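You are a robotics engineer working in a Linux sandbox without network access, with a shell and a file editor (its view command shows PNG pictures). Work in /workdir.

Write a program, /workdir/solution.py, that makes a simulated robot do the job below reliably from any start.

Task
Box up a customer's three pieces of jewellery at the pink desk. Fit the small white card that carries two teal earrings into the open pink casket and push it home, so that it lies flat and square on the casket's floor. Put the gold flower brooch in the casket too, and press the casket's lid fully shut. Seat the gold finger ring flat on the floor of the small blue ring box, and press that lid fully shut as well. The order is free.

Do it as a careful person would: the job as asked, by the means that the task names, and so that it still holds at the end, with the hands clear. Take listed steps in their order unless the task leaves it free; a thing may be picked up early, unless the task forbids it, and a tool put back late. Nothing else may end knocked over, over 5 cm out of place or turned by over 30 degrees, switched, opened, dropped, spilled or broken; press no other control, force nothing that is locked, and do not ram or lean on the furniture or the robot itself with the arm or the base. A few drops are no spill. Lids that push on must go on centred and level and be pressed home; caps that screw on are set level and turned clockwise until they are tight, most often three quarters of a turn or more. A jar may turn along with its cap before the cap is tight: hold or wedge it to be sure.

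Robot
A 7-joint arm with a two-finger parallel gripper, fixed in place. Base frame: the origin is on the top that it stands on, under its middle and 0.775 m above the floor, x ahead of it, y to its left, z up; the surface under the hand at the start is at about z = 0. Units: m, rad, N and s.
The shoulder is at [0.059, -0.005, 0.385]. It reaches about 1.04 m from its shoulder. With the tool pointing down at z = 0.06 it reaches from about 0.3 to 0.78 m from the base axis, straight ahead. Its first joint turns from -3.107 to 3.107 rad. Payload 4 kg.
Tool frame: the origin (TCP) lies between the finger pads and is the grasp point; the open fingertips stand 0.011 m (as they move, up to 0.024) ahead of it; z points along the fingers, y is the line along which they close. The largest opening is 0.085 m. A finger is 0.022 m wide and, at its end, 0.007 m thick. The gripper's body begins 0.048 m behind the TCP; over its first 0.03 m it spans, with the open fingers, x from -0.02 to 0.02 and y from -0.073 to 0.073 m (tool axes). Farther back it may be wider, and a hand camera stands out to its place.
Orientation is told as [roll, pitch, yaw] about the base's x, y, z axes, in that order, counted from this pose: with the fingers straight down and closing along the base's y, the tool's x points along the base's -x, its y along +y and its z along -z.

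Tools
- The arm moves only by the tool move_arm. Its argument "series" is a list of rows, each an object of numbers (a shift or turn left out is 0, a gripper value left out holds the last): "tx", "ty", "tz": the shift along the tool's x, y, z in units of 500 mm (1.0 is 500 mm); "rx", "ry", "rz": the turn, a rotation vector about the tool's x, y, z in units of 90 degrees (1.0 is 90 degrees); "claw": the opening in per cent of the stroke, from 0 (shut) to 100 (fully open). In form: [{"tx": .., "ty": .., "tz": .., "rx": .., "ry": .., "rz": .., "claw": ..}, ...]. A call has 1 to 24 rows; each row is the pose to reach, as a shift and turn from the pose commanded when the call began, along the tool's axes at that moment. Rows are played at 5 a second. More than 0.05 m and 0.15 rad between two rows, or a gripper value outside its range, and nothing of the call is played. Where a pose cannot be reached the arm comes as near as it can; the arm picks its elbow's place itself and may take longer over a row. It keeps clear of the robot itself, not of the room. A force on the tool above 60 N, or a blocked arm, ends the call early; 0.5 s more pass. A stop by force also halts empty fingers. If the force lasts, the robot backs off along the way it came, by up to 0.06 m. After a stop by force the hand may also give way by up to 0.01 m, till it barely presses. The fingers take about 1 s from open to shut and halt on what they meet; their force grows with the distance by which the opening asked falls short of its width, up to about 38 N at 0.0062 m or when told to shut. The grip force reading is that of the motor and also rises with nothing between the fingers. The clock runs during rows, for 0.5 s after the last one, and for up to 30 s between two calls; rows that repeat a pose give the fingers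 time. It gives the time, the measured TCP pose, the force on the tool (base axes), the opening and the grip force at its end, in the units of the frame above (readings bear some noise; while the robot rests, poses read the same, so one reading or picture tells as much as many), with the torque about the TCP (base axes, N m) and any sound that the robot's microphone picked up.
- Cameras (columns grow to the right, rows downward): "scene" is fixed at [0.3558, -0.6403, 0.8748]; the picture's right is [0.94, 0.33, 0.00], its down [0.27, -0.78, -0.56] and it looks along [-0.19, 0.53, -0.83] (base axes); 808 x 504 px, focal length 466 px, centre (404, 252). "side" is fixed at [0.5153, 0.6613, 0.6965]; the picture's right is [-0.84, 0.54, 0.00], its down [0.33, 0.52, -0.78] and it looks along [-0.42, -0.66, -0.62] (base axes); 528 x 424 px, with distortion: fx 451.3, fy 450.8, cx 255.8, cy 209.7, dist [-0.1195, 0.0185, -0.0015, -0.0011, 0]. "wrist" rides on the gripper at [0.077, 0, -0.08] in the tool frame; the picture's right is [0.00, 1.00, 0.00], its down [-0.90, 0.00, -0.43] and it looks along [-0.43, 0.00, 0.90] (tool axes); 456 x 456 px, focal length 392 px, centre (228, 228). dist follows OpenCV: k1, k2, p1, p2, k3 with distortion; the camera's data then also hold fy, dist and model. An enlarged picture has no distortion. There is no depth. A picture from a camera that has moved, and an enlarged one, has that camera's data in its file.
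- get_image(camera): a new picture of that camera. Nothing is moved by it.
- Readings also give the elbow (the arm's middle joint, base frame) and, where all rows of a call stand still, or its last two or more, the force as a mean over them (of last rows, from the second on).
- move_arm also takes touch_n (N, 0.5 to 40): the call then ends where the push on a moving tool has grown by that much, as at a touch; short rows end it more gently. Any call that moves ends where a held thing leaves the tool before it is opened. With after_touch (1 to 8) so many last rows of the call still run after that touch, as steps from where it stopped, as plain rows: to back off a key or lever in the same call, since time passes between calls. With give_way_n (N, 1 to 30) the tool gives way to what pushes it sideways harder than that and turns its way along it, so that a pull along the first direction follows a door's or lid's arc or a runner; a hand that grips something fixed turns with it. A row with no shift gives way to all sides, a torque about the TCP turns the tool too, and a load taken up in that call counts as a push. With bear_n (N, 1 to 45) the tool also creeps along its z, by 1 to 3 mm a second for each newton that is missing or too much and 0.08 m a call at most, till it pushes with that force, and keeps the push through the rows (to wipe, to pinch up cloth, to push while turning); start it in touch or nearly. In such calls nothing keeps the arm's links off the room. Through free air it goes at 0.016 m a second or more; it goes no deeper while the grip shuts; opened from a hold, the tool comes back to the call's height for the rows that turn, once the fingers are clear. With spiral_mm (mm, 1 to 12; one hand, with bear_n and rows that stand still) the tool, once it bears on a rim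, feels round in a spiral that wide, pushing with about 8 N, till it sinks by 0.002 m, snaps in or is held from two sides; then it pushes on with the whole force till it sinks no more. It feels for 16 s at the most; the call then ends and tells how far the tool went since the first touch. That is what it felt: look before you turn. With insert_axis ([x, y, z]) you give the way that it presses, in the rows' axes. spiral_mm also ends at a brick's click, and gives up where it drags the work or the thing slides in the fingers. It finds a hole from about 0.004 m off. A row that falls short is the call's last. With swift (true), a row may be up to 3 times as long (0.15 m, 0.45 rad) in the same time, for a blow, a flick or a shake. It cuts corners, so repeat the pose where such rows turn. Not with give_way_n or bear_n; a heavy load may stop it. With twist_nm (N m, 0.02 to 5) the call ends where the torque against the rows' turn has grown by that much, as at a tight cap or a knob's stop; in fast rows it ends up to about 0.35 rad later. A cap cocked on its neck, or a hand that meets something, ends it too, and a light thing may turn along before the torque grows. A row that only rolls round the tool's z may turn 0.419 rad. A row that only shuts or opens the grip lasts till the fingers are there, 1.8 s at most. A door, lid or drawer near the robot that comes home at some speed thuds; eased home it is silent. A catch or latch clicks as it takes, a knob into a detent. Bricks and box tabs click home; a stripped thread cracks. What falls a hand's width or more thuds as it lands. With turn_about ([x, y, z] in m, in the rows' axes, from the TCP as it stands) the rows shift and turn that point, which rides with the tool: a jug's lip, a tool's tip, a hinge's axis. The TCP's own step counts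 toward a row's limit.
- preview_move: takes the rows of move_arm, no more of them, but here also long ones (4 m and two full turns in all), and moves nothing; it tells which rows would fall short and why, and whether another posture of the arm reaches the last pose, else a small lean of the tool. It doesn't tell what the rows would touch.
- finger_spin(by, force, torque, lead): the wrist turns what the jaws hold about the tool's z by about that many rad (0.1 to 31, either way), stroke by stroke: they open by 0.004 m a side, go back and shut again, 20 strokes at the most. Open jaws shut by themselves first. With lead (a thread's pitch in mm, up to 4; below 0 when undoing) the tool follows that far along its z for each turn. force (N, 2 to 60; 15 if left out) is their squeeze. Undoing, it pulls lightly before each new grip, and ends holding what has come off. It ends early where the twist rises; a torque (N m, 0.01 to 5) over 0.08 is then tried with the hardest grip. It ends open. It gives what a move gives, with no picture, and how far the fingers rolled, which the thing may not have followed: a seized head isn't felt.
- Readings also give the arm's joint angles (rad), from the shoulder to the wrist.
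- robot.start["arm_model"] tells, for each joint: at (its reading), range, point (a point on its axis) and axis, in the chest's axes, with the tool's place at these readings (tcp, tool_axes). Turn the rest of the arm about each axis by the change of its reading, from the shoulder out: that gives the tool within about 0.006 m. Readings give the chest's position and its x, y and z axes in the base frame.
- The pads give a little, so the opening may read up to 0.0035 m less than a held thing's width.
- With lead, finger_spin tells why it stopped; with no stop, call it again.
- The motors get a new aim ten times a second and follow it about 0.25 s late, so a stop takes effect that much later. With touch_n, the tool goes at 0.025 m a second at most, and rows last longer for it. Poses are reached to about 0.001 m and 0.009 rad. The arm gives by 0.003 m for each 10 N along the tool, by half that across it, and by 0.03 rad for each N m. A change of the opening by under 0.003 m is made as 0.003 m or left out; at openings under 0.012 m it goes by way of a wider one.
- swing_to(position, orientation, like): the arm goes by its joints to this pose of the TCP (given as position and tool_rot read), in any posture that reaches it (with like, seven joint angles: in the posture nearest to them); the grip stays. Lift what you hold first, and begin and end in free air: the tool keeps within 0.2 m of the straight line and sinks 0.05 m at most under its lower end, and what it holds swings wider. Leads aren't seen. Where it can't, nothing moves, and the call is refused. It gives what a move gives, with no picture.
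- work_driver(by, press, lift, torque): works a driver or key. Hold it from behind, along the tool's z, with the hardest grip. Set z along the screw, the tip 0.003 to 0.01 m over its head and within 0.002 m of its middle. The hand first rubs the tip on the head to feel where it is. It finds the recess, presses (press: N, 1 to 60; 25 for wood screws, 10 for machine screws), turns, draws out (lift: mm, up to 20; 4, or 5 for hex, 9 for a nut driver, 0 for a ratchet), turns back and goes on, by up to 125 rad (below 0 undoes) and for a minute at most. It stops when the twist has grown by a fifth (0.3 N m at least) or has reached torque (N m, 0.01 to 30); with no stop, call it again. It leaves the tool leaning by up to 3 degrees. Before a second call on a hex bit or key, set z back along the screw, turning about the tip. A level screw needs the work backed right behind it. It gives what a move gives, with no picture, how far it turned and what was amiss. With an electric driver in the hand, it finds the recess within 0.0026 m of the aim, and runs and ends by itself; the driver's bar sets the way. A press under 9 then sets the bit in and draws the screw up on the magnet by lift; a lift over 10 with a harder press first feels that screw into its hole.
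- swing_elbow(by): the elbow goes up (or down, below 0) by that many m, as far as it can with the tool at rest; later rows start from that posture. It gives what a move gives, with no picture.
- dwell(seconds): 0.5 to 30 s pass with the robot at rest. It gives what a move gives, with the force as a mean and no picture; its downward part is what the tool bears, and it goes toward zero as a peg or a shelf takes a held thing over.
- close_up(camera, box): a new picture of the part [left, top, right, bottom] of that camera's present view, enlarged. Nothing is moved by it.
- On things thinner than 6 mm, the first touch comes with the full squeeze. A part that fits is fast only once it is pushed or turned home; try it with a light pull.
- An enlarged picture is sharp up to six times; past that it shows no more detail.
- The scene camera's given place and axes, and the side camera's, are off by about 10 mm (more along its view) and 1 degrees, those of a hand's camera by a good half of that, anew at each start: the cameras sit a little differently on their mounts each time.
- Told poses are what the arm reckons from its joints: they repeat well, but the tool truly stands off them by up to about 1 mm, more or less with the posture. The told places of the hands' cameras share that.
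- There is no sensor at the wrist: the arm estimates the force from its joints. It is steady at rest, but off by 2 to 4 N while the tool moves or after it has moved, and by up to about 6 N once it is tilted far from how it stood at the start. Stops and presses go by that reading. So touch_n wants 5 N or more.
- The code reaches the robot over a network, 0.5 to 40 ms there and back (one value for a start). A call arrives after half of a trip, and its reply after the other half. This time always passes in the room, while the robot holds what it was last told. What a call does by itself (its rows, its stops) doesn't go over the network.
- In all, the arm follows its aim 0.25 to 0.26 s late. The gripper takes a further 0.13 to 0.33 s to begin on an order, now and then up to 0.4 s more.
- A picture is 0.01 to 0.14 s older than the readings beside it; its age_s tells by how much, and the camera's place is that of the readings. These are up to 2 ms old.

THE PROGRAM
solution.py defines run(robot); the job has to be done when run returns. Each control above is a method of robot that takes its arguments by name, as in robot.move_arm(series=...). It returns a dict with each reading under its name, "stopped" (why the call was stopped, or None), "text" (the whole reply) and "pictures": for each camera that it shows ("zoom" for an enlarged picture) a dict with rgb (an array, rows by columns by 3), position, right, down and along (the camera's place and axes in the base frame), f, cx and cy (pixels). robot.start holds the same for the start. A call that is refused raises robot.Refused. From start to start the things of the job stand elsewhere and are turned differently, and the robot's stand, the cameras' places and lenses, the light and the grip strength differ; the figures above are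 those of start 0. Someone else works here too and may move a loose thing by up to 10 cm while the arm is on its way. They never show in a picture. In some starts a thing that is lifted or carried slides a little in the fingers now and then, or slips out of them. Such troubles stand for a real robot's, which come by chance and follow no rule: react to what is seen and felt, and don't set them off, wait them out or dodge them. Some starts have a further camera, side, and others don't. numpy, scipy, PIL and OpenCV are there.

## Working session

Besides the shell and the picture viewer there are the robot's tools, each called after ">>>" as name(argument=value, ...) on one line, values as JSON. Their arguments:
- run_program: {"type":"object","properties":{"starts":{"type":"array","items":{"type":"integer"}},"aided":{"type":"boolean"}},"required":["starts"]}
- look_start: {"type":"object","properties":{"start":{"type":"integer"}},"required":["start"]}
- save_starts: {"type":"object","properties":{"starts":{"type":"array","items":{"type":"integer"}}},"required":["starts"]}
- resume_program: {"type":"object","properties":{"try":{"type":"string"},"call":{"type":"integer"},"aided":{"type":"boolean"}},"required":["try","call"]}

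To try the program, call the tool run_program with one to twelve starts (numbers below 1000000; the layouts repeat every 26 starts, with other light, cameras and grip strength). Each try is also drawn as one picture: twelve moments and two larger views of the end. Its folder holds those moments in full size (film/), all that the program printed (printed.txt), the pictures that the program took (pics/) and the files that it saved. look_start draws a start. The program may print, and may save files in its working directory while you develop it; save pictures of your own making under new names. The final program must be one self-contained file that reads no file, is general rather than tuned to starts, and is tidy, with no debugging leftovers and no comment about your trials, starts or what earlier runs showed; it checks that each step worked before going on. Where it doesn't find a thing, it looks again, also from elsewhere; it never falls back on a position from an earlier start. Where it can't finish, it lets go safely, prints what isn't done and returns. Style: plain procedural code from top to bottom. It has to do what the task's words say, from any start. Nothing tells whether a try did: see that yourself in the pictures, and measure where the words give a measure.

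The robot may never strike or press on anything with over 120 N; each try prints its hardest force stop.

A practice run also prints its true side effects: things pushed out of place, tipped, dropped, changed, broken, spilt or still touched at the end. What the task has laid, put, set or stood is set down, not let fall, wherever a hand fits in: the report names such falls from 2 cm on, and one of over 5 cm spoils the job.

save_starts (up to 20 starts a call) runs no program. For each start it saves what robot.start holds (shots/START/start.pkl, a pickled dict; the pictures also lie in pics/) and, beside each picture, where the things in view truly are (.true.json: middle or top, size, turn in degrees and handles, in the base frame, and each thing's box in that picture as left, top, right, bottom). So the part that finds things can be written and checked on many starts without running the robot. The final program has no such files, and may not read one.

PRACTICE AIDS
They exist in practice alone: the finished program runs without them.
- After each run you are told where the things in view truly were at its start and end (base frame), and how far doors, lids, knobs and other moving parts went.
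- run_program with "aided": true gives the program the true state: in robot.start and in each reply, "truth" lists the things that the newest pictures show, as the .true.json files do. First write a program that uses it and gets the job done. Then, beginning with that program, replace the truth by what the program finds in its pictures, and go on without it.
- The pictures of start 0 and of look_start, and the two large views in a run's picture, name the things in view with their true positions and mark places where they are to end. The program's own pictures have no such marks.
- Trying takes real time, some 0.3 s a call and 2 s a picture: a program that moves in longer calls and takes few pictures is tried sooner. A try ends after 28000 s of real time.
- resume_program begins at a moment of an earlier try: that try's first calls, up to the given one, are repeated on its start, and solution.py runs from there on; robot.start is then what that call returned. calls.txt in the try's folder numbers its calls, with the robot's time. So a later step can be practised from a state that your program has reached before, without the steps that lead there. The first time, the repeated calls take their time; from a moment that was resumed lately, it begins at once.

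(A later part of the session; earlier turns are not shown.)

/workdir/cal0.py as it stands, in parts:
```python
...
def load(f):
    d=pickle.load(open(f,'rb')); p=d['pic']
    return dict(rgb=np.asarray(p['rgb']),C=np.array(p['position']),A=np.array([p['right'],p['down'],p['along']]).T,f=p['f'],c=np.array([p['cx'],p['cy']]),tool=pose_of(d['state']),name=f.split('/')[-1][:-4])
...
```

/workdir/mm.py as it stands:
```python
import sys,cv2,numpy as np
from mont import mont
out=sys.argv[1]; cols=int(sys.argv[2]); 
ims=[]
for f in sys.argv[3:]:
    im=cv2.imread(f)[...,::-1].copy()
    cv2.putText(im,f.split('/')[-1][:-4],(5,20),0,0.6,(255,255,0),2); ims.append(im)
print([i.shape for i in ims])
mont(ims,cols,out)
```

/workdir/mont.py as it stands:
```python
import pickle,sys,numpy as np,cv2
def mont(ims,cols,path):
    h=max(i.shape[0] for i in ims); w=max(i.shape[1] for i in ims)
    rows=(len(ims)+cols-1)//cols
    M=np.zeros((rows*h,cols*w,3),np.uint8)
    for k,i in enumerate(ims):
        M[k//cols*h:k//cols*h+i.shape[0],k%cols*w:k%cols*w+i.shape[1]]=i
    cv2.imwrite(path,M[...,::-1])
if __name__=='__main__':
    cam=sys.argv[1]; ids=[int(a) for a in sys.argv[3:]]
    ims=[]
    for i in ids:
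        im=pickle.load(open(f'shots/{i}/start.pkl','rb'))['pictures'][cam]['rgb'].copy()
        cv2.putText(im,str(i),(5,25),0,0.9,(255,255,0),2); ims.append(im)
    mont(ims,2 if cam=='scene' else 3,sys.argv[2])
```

View /workdir/v/a.png

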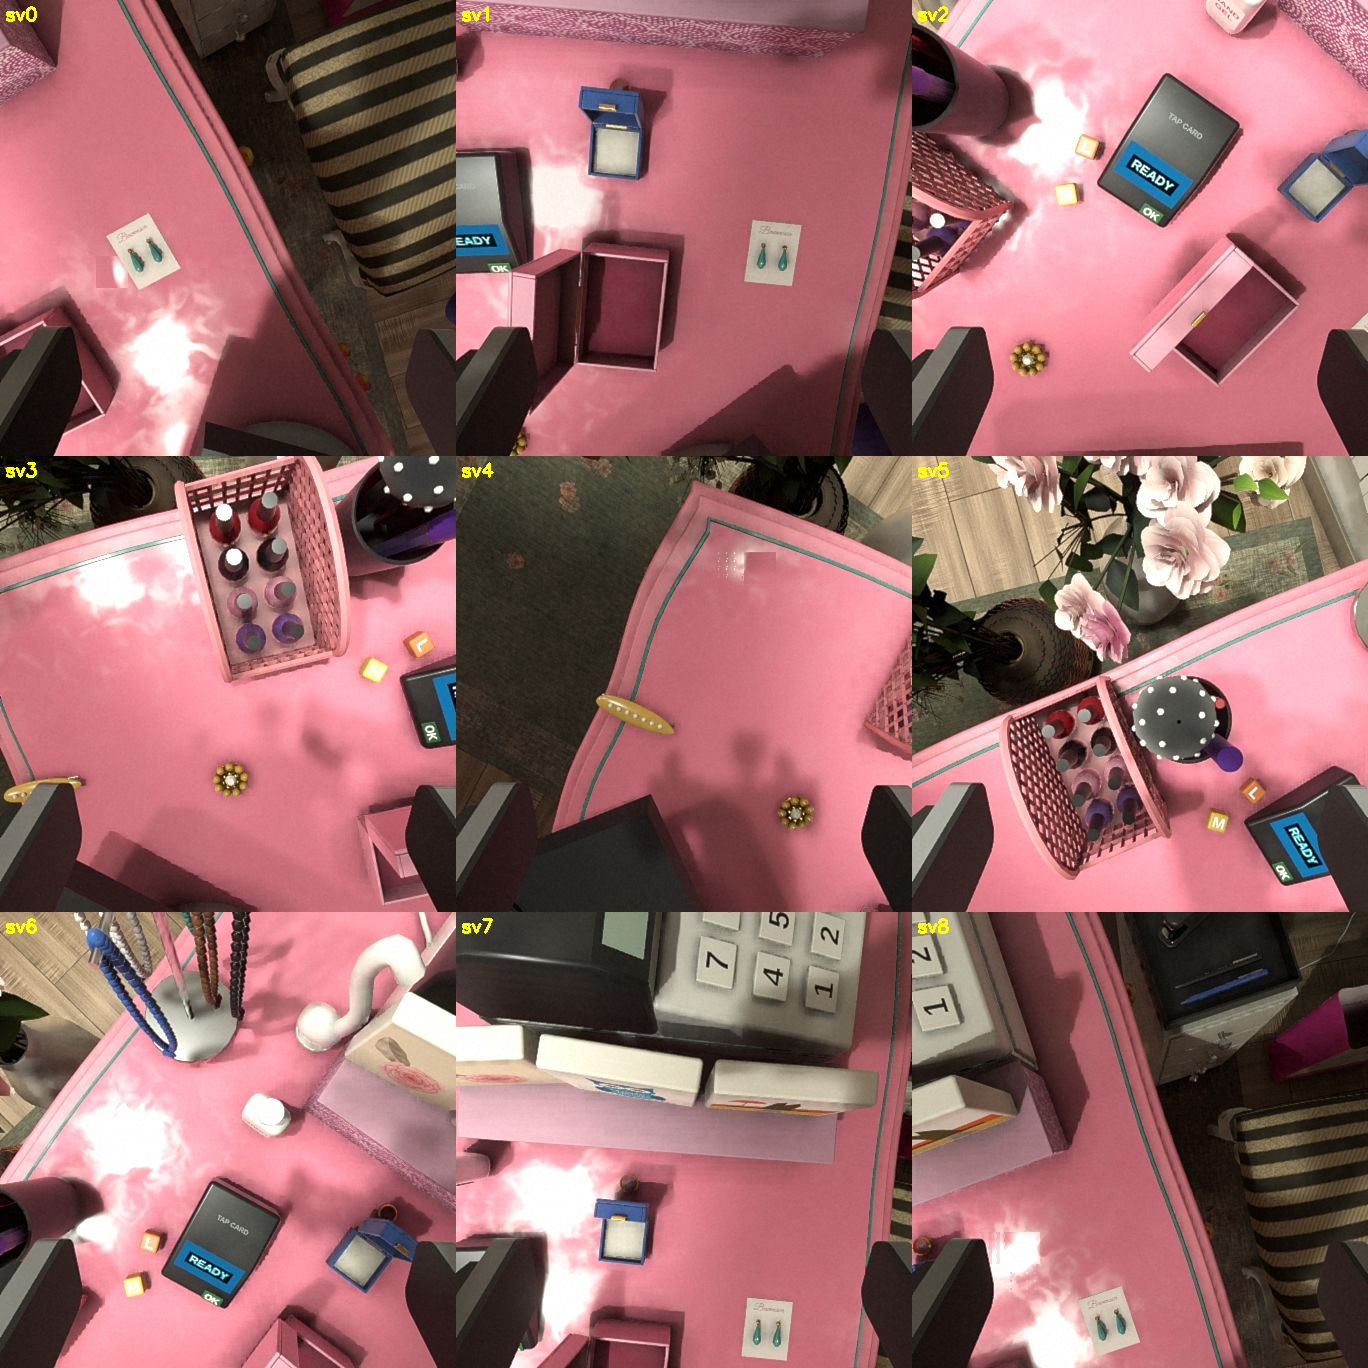

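```bash
cd /workdir; ls runs/006_start5/pics | head -12; cat runs/006_start5/pics/$(ls runs/006_start5/pics | grep json | sed -n 5p) | head -c 700; echo; head -5 runs/006_start5/calls.txt | cut -c1-200; ls runs/006_start5/film; du -sh runs; df -h . | tail -1; cat fg.py; python3 - <<'E'
import json,glob
T={}
for f in glob.glob('shots/0/pics/*.true.json'):
    for t in json.load(open(f))['things']: T[t['name']]=t
for n,t in T.items(): print(n,t.get('centre',t.get('top')),t.get('size'),t.get('yaw'))
E
```

```text
000_scene.json
000_scene.png
000_side.json
000_side.png
000_wrist.json
000_wrist.png
003_wrist.json
003_wrist.png
006_wrist.json
006_wrist.png
008_wrist.json
008_wrist.png
{"position": [0.3589, -0.2419, 0.4073], "right": [-0.6318, -0.7751, 0.0013], "down": [-0.7614, 0.621, 0.1862], "along": [-0.1451, 0.1166, -0.9825], "f": 391.7, "cx": 228.0, "cy": 228.0, "age_s": 0.103}
1 1.0 s move_arm
2 4.9 s move_arm
3 4.9 s get_image
4 6.6 s move_arm
5 6.6 s get_image
00_0s.png
01_7s.png
02_8s.png
03_16s.png
04_22s.png
05_28s.png
06_36s.png
07_43s.png
08_51s.png
09_58s.png
10_63s.png
11_67s.png
185M	runs
/dev/vda        252G  1.7G   80G   3% /
from cal1 import *
from mont import mont
d='runs/007_start5'; x=np.load(d+'/cal.npy')
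V=[load(f) for f in sorted(glob.glob(d+'/*.pkl'))]
off=np.mean([v['tool'][1].T@(v['C']-v['tool'][0]) for v in V],0); A0=Rot.from_matrix([v['tool'][1].T@v['A'] for v in V]).mean().as_matrix(); print(off,A0.T)
C=off+x[:3]; A=Rot.from_rotvec(x[3:]).as_matrix()@A0
tip=lambda w:0.011+np.sqrt(.0575**2-(.037-(.0853-w)/2)**2)-.044
ims=[]
for n in ('f85','f40'):
    w=pickle.load(open(d+'/'+n+'.pkl','rb'))['state']['gripper_width']; v=load(d+'/'+n+'.pkl'); print(w,tip(w))
    for s in (-1,1):
        for mode in (0,1):
            a,b=np.meshgrid((np.arange(300)-150)*1e-4,-(np.arange(400)-50)*1e-4)
            P=np.stack([a,s*w/2+0*a,tip(w)+b],-1) if mode==0 else np.stack([0.011+0*a,s*(w/2+a),tip(w)+b],-1)
            q=(P-C)@A; uv=(q[...,:2]/q[...,2:]*v['f']+v['c']-0.5).astype(np.float32)
            im=cv2.remap(v['rgb'],uv[...,0],uv[...,1],cv2.INTER_CUBIC)
            for c in ((40,260) if mode==0 else (150,150+65,150+135)): im[::4,c]=(255,255,0)
            im[50,::4]=(255,255,0); im[110,::4]=(0,255,255); ims.append(im)
mont(ims,4,'v/a.png')
def tri(obs):
    M=np.zeros((3,3)); r=np.zeros(3)
    for n,uv in obs:
        v=load(d+'/'+n+'.pkl'); C,A=fix(v,x); e=A@np.r_[(np.array(uv)-v['c'])/v['f'],1]; e/=np.linalg.norm(e); Q=np.eye(3)-np.outer(e,e); M+=Q; r+=Q@C
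    return np.linalg.solve(M,r)
print('top front right',tri([('p0',(352,364)),('p2',(187,297)),('p3',(114,344))]))
print('bot front right',tri([('p0',(332,306)),('p2',(190,274)),('p3',(120,317))]))
print('top back right',tri([('p2',(421,318)),('p3',(318,254))]))
drop earring card [0.207, -0.37, 0.005] [0.05, 0.065, 0.009] 5.0
pink trinket casket [0.283, -0.099, 0.024] [0.105, 0.07] -45.0
flower brooch [0.211, 0.271, 0.005] [0.04, 0.04, 0.01] 106.0
pink trinket casket lid [0.327, -0.055, 0.078] None None
finger ring [0.306, -0.464, 0.003] [0.021, 0.024, 0.006] -99.0
blue ring box [0.403, -0.191, 0.012] [0.038, 0.038] -135.0
blue ring box lid [0.431, -0.219, 0.043] None None
owl picture tile [0.509, -0.306, 0.14] [0.102, 0.022, 0.104] -138.0
rose picture tile [0.586, -0.229, 0.14] [0.102, 0.022, 0.104] -127.0
cash register seven key [0.53, -0.403, 0.155] None None
church picture tile [0.431, -0.384, 0.14] [0.102, 0.022, 0.104] -133.0
cash register four key [0.5, -0.433, 0.142] None None
cash register eight key [0.559, -0.433, 0.155] None None
lace box lid [0.492, -0.306, 0.082] [0.333, 0.089, 0.012] -133.0
cash register five key [0.529, -0.462, 0.142] None None
cash register one key [0.47, -0.463, 0.129] None None
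```

```bash
cd /workdir; python3 - <<'E'
import pickle,numpy as np,cv2
from mont import mont
ims=[]
for i in (1,23,4,9):
    p=pickle.load(open(f'shots/{i}/start.pkl','rb'))['pictures']['scene']
    ims.append((255*(np.asarray(p['rgb'])/255.)**0.7).astype(np.uint8))
mont(ims,2,'v/a.png')
E
```

```text
(no output)
```

View /workdir/v/a.png

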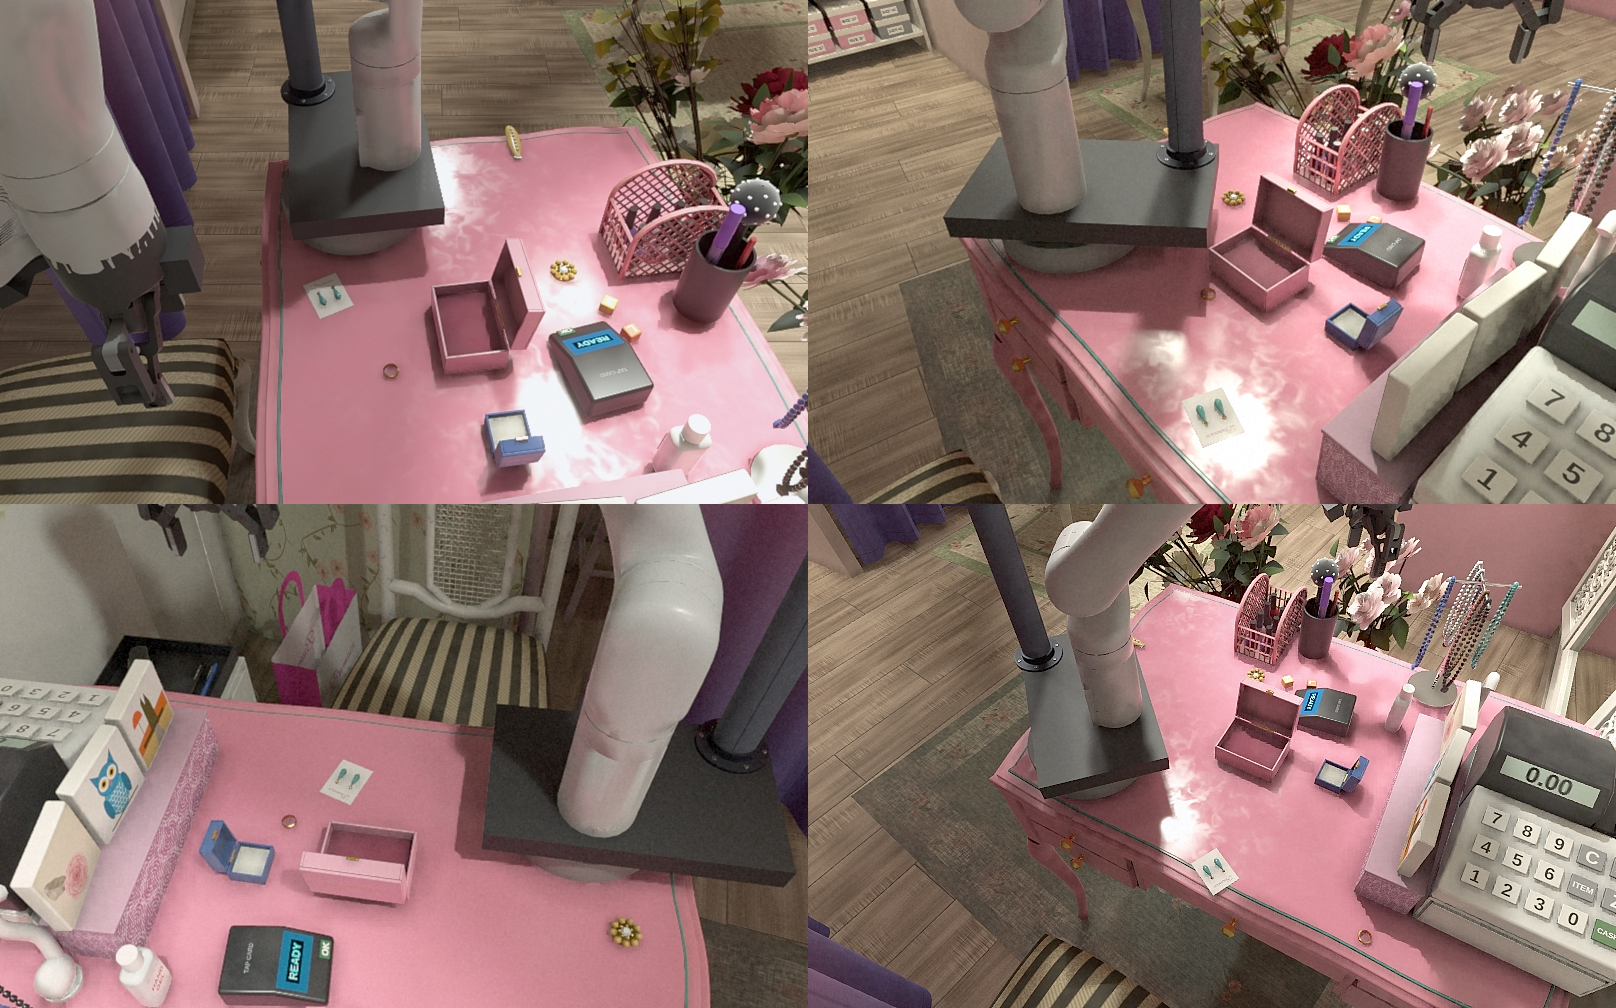

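```bash
cd /workdir; python3 - <<'E'
import pickle,numpy as np
np.set_printoptions(precision=3,suppress=True)
obs={1:[(443,208),(291,222),(290,75),(308,90)],23:[(137,218),(399,233),(410,143),(189,139),(379,155)],4:[(484,335),(794,370),(496,201),(733,240)],9:[(233,282),(360,258),(207,141),(232,153)]}
for i,L in obs.items():
    p=pickle.load(open(f'shots/{i}/start.pkl','rb'))['pictures']['scene']
    A=np.array([p['right'],p['down'],p['along']]).T; C=np.array(p['position'])
    o=[]
    for uv in L:
        e=A@np.r_[(np.array(uv)-[p['cx'],p['cy']])/p['f'],1]; o.append((C+e*(0.103-C[2])/e[2])[:2])
    print(i,C,*o)
for i in range(26):
    p=pickle.load(open(f'shots/{i}/start.pkl','rb'))['pictures']
    print(i,[(k,np.array(v['position']),v['rgb'].shape[:2],'dist' in v) for k,v in p.items() if k!='wrist'])
E
```

```text
1 [-0.01  -0.743  0.728] [ 0.118 -0.129] [-0.086 -0.13 ] [-0.085  0.212] [-0.056  0.165]
23 [0.733 0.289 0.591] [ 0.115 -0.101] [0.123 0.241] [-0.099  0.241] [-0.087 -0.101] [-0.061  0.197]
4 [ 0.544 -0.14   0.775] [ 0.118 -0.113] [0.109 0.236] [-0.099 -0.114] [-0.077  0.196]
9 [ 0.042 -0.625  0.822] [-0.094 -0.116] [ 0.109 -0.126] [-0.112  0.22 ] [-0.069  0.174]
0 [('scene', array([ 0.356, -0.64 ,  0.875]), (504, 808), False), ('side', array([0.515, 0.661, 0.697]), (424, 528), True)]
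1 [('scene', array([-0.01 , -0.743,  0.728]), (504, 808), False), ('side', array([-0.471, -0.125,  0.728]), (424, 528), True)]
2 [('scene', array([0.44 , 0.298, 0.769]), (504, 808), False), ('side', array([1.112, 0.185, 1.359]), (424, 528), True)]
3 [('scene', array([-0.336, -0.383,  0.73 ]), (504, 808), False), ('side', array([0.318, 0.684, 1.02 ]), (424, 528), True)]
4 [('scene', array([ 0.544, -0.14 ,  0.775]), (504, 808), False), ('side', array([-0.604,  0.017,  1.066]), (424, 528), True)]
5 [('scene', array([ 0.001, -0.775,  0.543]), (504, 808), False), ('side', array([ 0.82 , -0.156,  0.71 ]), (424, 528), True)]
6 [('scene', array([ 0.673, -0.533,  1.019]), (504, 808), False), ('side', array([-0.53 , -0.398,  0.562]), (424, 528), True)]
7 [('scene', array([-0.154, -0.53 ,  0.794]), (504, 808), False), ('side', array([ 0.438, -0.784,  0.533]), (424, 528), True)]
8 [('scene', array([ 0.551, -0.575,  0.803]), (504, 808), False), ('side', array([-0.081, -0.828,  0.566]), (424, 528), True)]
9 [('scene', array([ 0.042, -0.625,  0.822]), (504, 808), False), ('side', array([0.298, 0.712, 1.083]), (424, 528), True)]
10 [('scene', array([ 0.157, -0.548,  0.758]), (504, 808), False), ('side', array([0.275, 0.488, 0.798]), (424, 528), True)]
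11 [('scene', array([-0.442, -0.388,  0.668]), (504, 808), False), ('side', array([0.816, 0.424, 1.163]), (424, 528), True)]
12 [('scene', array([0.286, 0.482, 0.669]), (504, 808), False), ('side', array([ 0.346, -0.534,  0.784]), (424, 528), True)]
13 [('scene', array([-0.178, -0.349,  0.705]), (504, 808), False), ('side', array([ 0.379, -0.566,  0.75 ]), (424, 528), True)]
14 [('scene', array([0.264, 0.412, 0.706]), (504, 808), False), ('side', array([ 0.239, -0.696,  0.594]), (424, 528), True)]
15 [('scene', array([-0.357, -0.048,  0.714]), (504, 808), False), ('side', array([ 0.607, -0.191,  0.714]), (424, 528), True)]
16 [('scene', array([ 0.319, -0.788,  0.662]), (504, 808), False), ('side', array([-0.519, -0.414,  0.645]), (424, 528), True)]
17 [('scene', array([0.101, 0.681, 0.835]), (504, 808), False), ('side', array([ 0.119, -0.868,  0.64 ]), (424, 528), True)]
18 [('scene', array([-0.018, -0.752,  0.679]), (504, 808), False), ('side', array([0.564, 0.606, 0.902]), (424, 528), True)]
19 [('scene', array([ 0.361, -0.7  ,  0.662]), (504, 808), False), ('side', array([-0.213, -0.487,  0.662]), (424, 528), True)]
20 [('scene', array([0.418, 0.515, 0.822]), (504, 808), False), ('side', array([-0.029, -0.746,  0.845]), (424, 528), True)]
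21 [('scene', array([ 0.344, -0.488,  0.874]), (504, 808), False), ('side', array([0.655, 0.455, 0.666]), (424, 528), True)]
22 [('scene', array([-0.419, -0.002,  0.69 ]), (504, 808), False), ('side', array([-0.12 , -0.713,  0.689]), (424, 528), True)]
23 [('scene', array([0.733, 0.289, 0.591]), (504, 808), False), ('side', array([-0.477,  0.422,  0.592]), (424, 528), True)]
24 [('scene', array([ 0.249, -0.549,  0.81 ]), (504, 808), False), ('side', array([0.561, 0.534, 0.617]), (424, 528), True)]
25 [('scene', array([ 0.018, -0.489,  0.834]), (504, 808), False), ('side', array([ 0.977, -0.025,  1.106]), (424, 528), True)]
```

```bash
cd /workdir; python3 - <<'E'
import pickle,numpy as np,cv2
from mont import mont
ims=[]
for i in (2,11,25,23,4,6):
    p=pickle.load(open(f'shots/{i}/start.pkl','rb'))['pictures']['side']
    im=(255*(np.asarray(p['rgb'])/255.)**0.7).astype(np.uint8).copy()
    A=np.array([p['right'],p['down'],p['along']]).T; C=np.array(p['position'])
    for z in np.arange(0.1,1.01,0.1):
        q=(np.array([-0.066,0.186,z])-C)@A
        if q[2]>0.05: cv2.circle(im,tuple((q[:2]/q[2]*p['f']+[p['cx'],p['cy']]).astype(int).tolist()),3,(0,255,0),-1)
    ims.append(im)
mont(ims,3,'v/a.png')
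E
```

```text
(no output)
```

View /workdir/v/a.png

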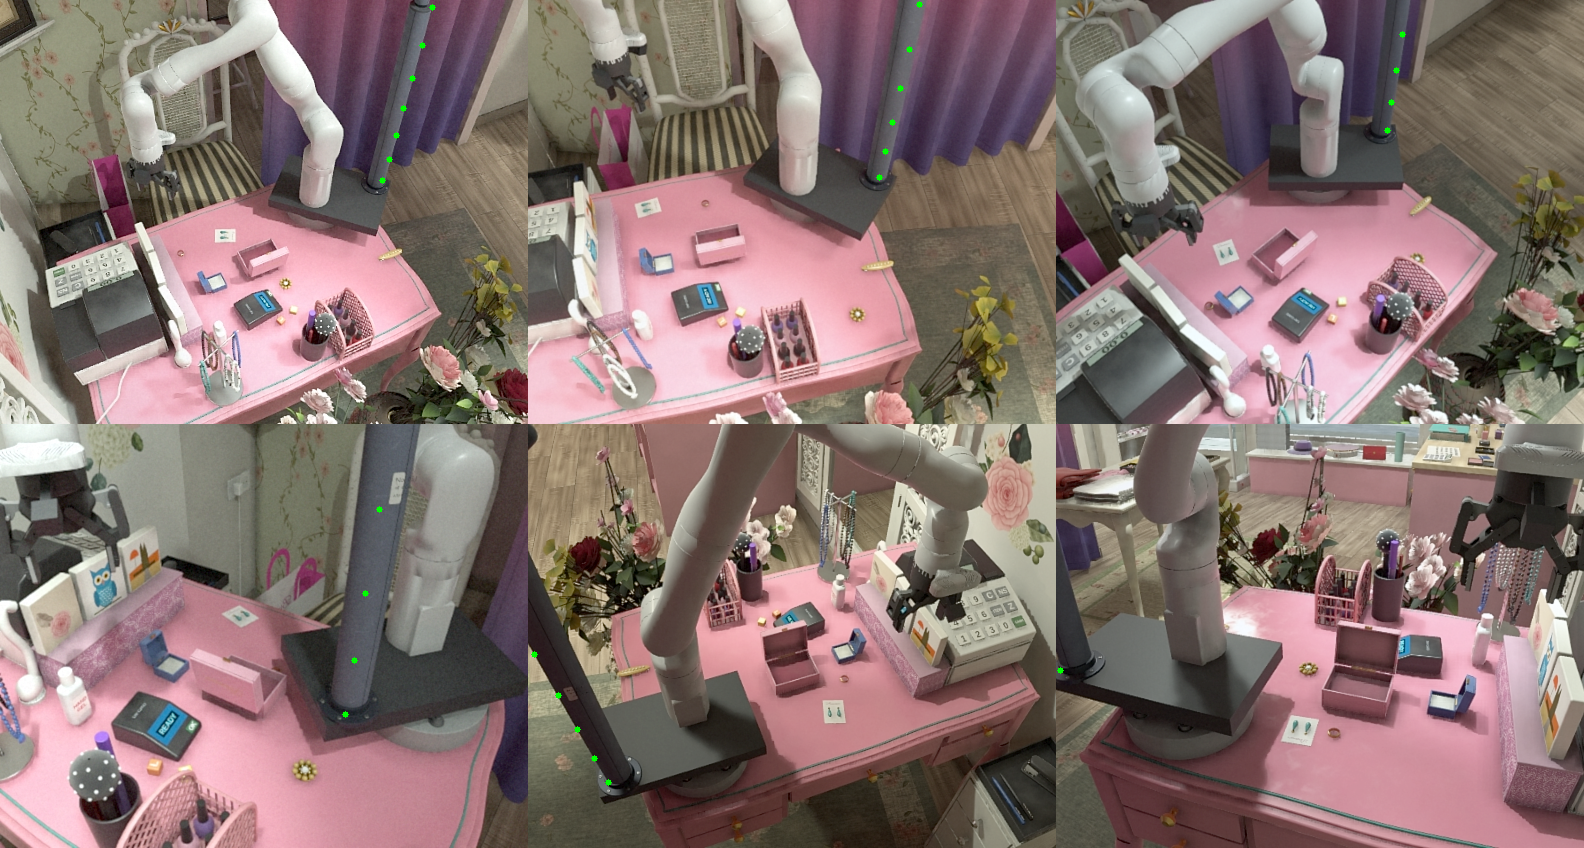

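```bash
cd /workdir
python3 - <<'E'
import pickle,numpy as np,cv2
np.set_printoptions(precision=2,suppress=True,linewidth=200)
o=[]
for i in range(40):
    p=pickle.load(open(f'shots/{i}/start.pkl','rb'))['pictures']['wrist']
    im=cv2.GaussianBlur(np.asarray(p['rgb']).astype(np.float32),(0,0),1.5)+4
    u=np.log(im[...,0]/im[...,1]); v=np.log(im[...,2]/im[...,1])
    m=(u>0.35)&(v>0.0)&(v<0.7*u)&(im[...,0]<250)&(im[...,0]>90)
    g=np.asarray(p['rgb']).astype(np.float32)[...,1]
    o.append([i,m.mean(),np.median(u[m]),np.median(v[m]),np.median(v[m]/u[m]),np.median(im[...,0][m]),np.median(abs(g-cv2.blur(g,(3,3)))[m]),p['f']])
print(np.array(o))
E
python3 mm.py v/a.png 4 runs/006_start{5,1}/{ring1,brooch1,card1,rb4}.png runs/004_start0/c[0-3].png
```

```text
[[  0.     0.11   0.52   0.1    0.19 201.73   1.11 391.7 ]
 [  1.     0.35   0.55   0.07   0.13 213.99   0.67 391.7 ]
 [  2.     0.35   0.49   0.1    0.19 214.46   0.78 391.7 ]
 [  3.     0.14   0.47   0.16   0.33 182.95   2.   391.7 ]
 [  4.     0.43   0.5    0.12   0.24 160.43   1.11 391.7 ]
 [  5.     0.1    0.55   0.1    0.19 200.63   1.22 391.7 ]
 [  6.     0.47   0.53   0.07   0.13 179.13   0.89 391.7 ]
 [  7.     0.35   0.42   0.15   0.36 214.31   0.78 391.7 ]
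 [  8.     0.33   0.5    0.14   0.28 179.27   1.   391.7 ]
 [  9.     0.27   0.52   0.11   0.22 205.77   0.56 391.7 ]
 [ 10.     0.39   0.48   0.15   0.31 213.32   1.44 391.7 ]
 [ 11.     0.39   0.55   0.07   0.13 204.72   1.22 391.7 ]
 [ 12.     0.38   0.51   0.12   0.23 219.29   1.   391.7 ]
 [ 13.     0.21   0.53   0.12   0.23 179.85   1.22 391.7 ]
 [ 14.     0.18   0.58   0.05   0.09 181.64   1.11 391.7 ]
 [ 15.     0.52   0.54   0.08   0.15 167.69   0.67 391.7 ]
 [ 16.     0.19   0.48   0.12   0.25 179.74   1.44 391.7 ]
 [ 17.     0.12   0.57   0.09   0.16 195.07   2.11 391.7 ]
 [ 18.     0.16   0.54   0.13   0.25 191.08   0.78 391.7 ]
 [ 19.     0.14   0.5    0.14   0.26 202.15   1.33 391.7 ]
 [ 20.     0.15   0.47   0.12   0.26 218.     0.67 391.7 ]
 [ 21.     0.37   0.52   0.12   0.22 206.44   0.78 391.7 ]
 [ 22.     0.3    0.48   0.12   0.25 209.39   1.11 391.7 ]
 [ 23.     0.54   0.5    0.08   0.15 201.87   0.78 391.7 ]
 [ 24.     0.17   0.53   0.04   0.09 189.88   0.67 391.7 ]
 [ 25.     0.11   0.51   0.12   0.24 210.13   1.67 391.7 ]
 [ 26.     0.29   0.51   0.14   0.28 161.49   0.78 391.7 ]
 [ 27.     0.46   0.48   0.17   0.35 174.84   0.89 391.7 ]
 [ 28.     0.29   0.52   0.12   0.23 171.61   0.89 391.7 ]
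 [ 29.     0.44   0.51   0.14   0.28 187.77   0.44 391.7 ]
 [ 30.     0.22   0.51   0.12   0.25 187.25   0.89 391.7 ]
 [ 31.     0.37   0.6    0.1    0.16 161.79   1.   391.7 ]
 [ 32.     0.33   0.47   0.15   0.33 171.27   0.67 391.7 ]
 [ 33.     0.34   0.46   0.14   0.31 203.05   0.67 391.7 ]
 [ 34.     0.33   0.5    0.15   0.29 167.73   0.56 391.7 ]
 [ 35.     0.33   0.5    0.11   0.22 186.55   1.33 391.7 ]
 [ 36.     0.37   0.53   0.07   0.14 196.86   0.78 391.7 ]
 [ 37.     0.33   0.48   0.16   0.33 205.86   1.   391.7 ]
 [ 38.     0.19   0.5    0.15   0.3  181.84   1.89 391.7 ]
 [ 39.     0.15   0.52   0.1    0.18 197.89   1.22 391.7 ]]
[(456, 456, 3), (456, 456, 3), (456, 456, 3), (456, 456, 3), (456, 456, 3), (456, 456, 3), (456, 456, 3), (456, 456, 3), (456, 456, 3), (456, 456, 3), (456, 456, 3), (456, 456, 3)]
```

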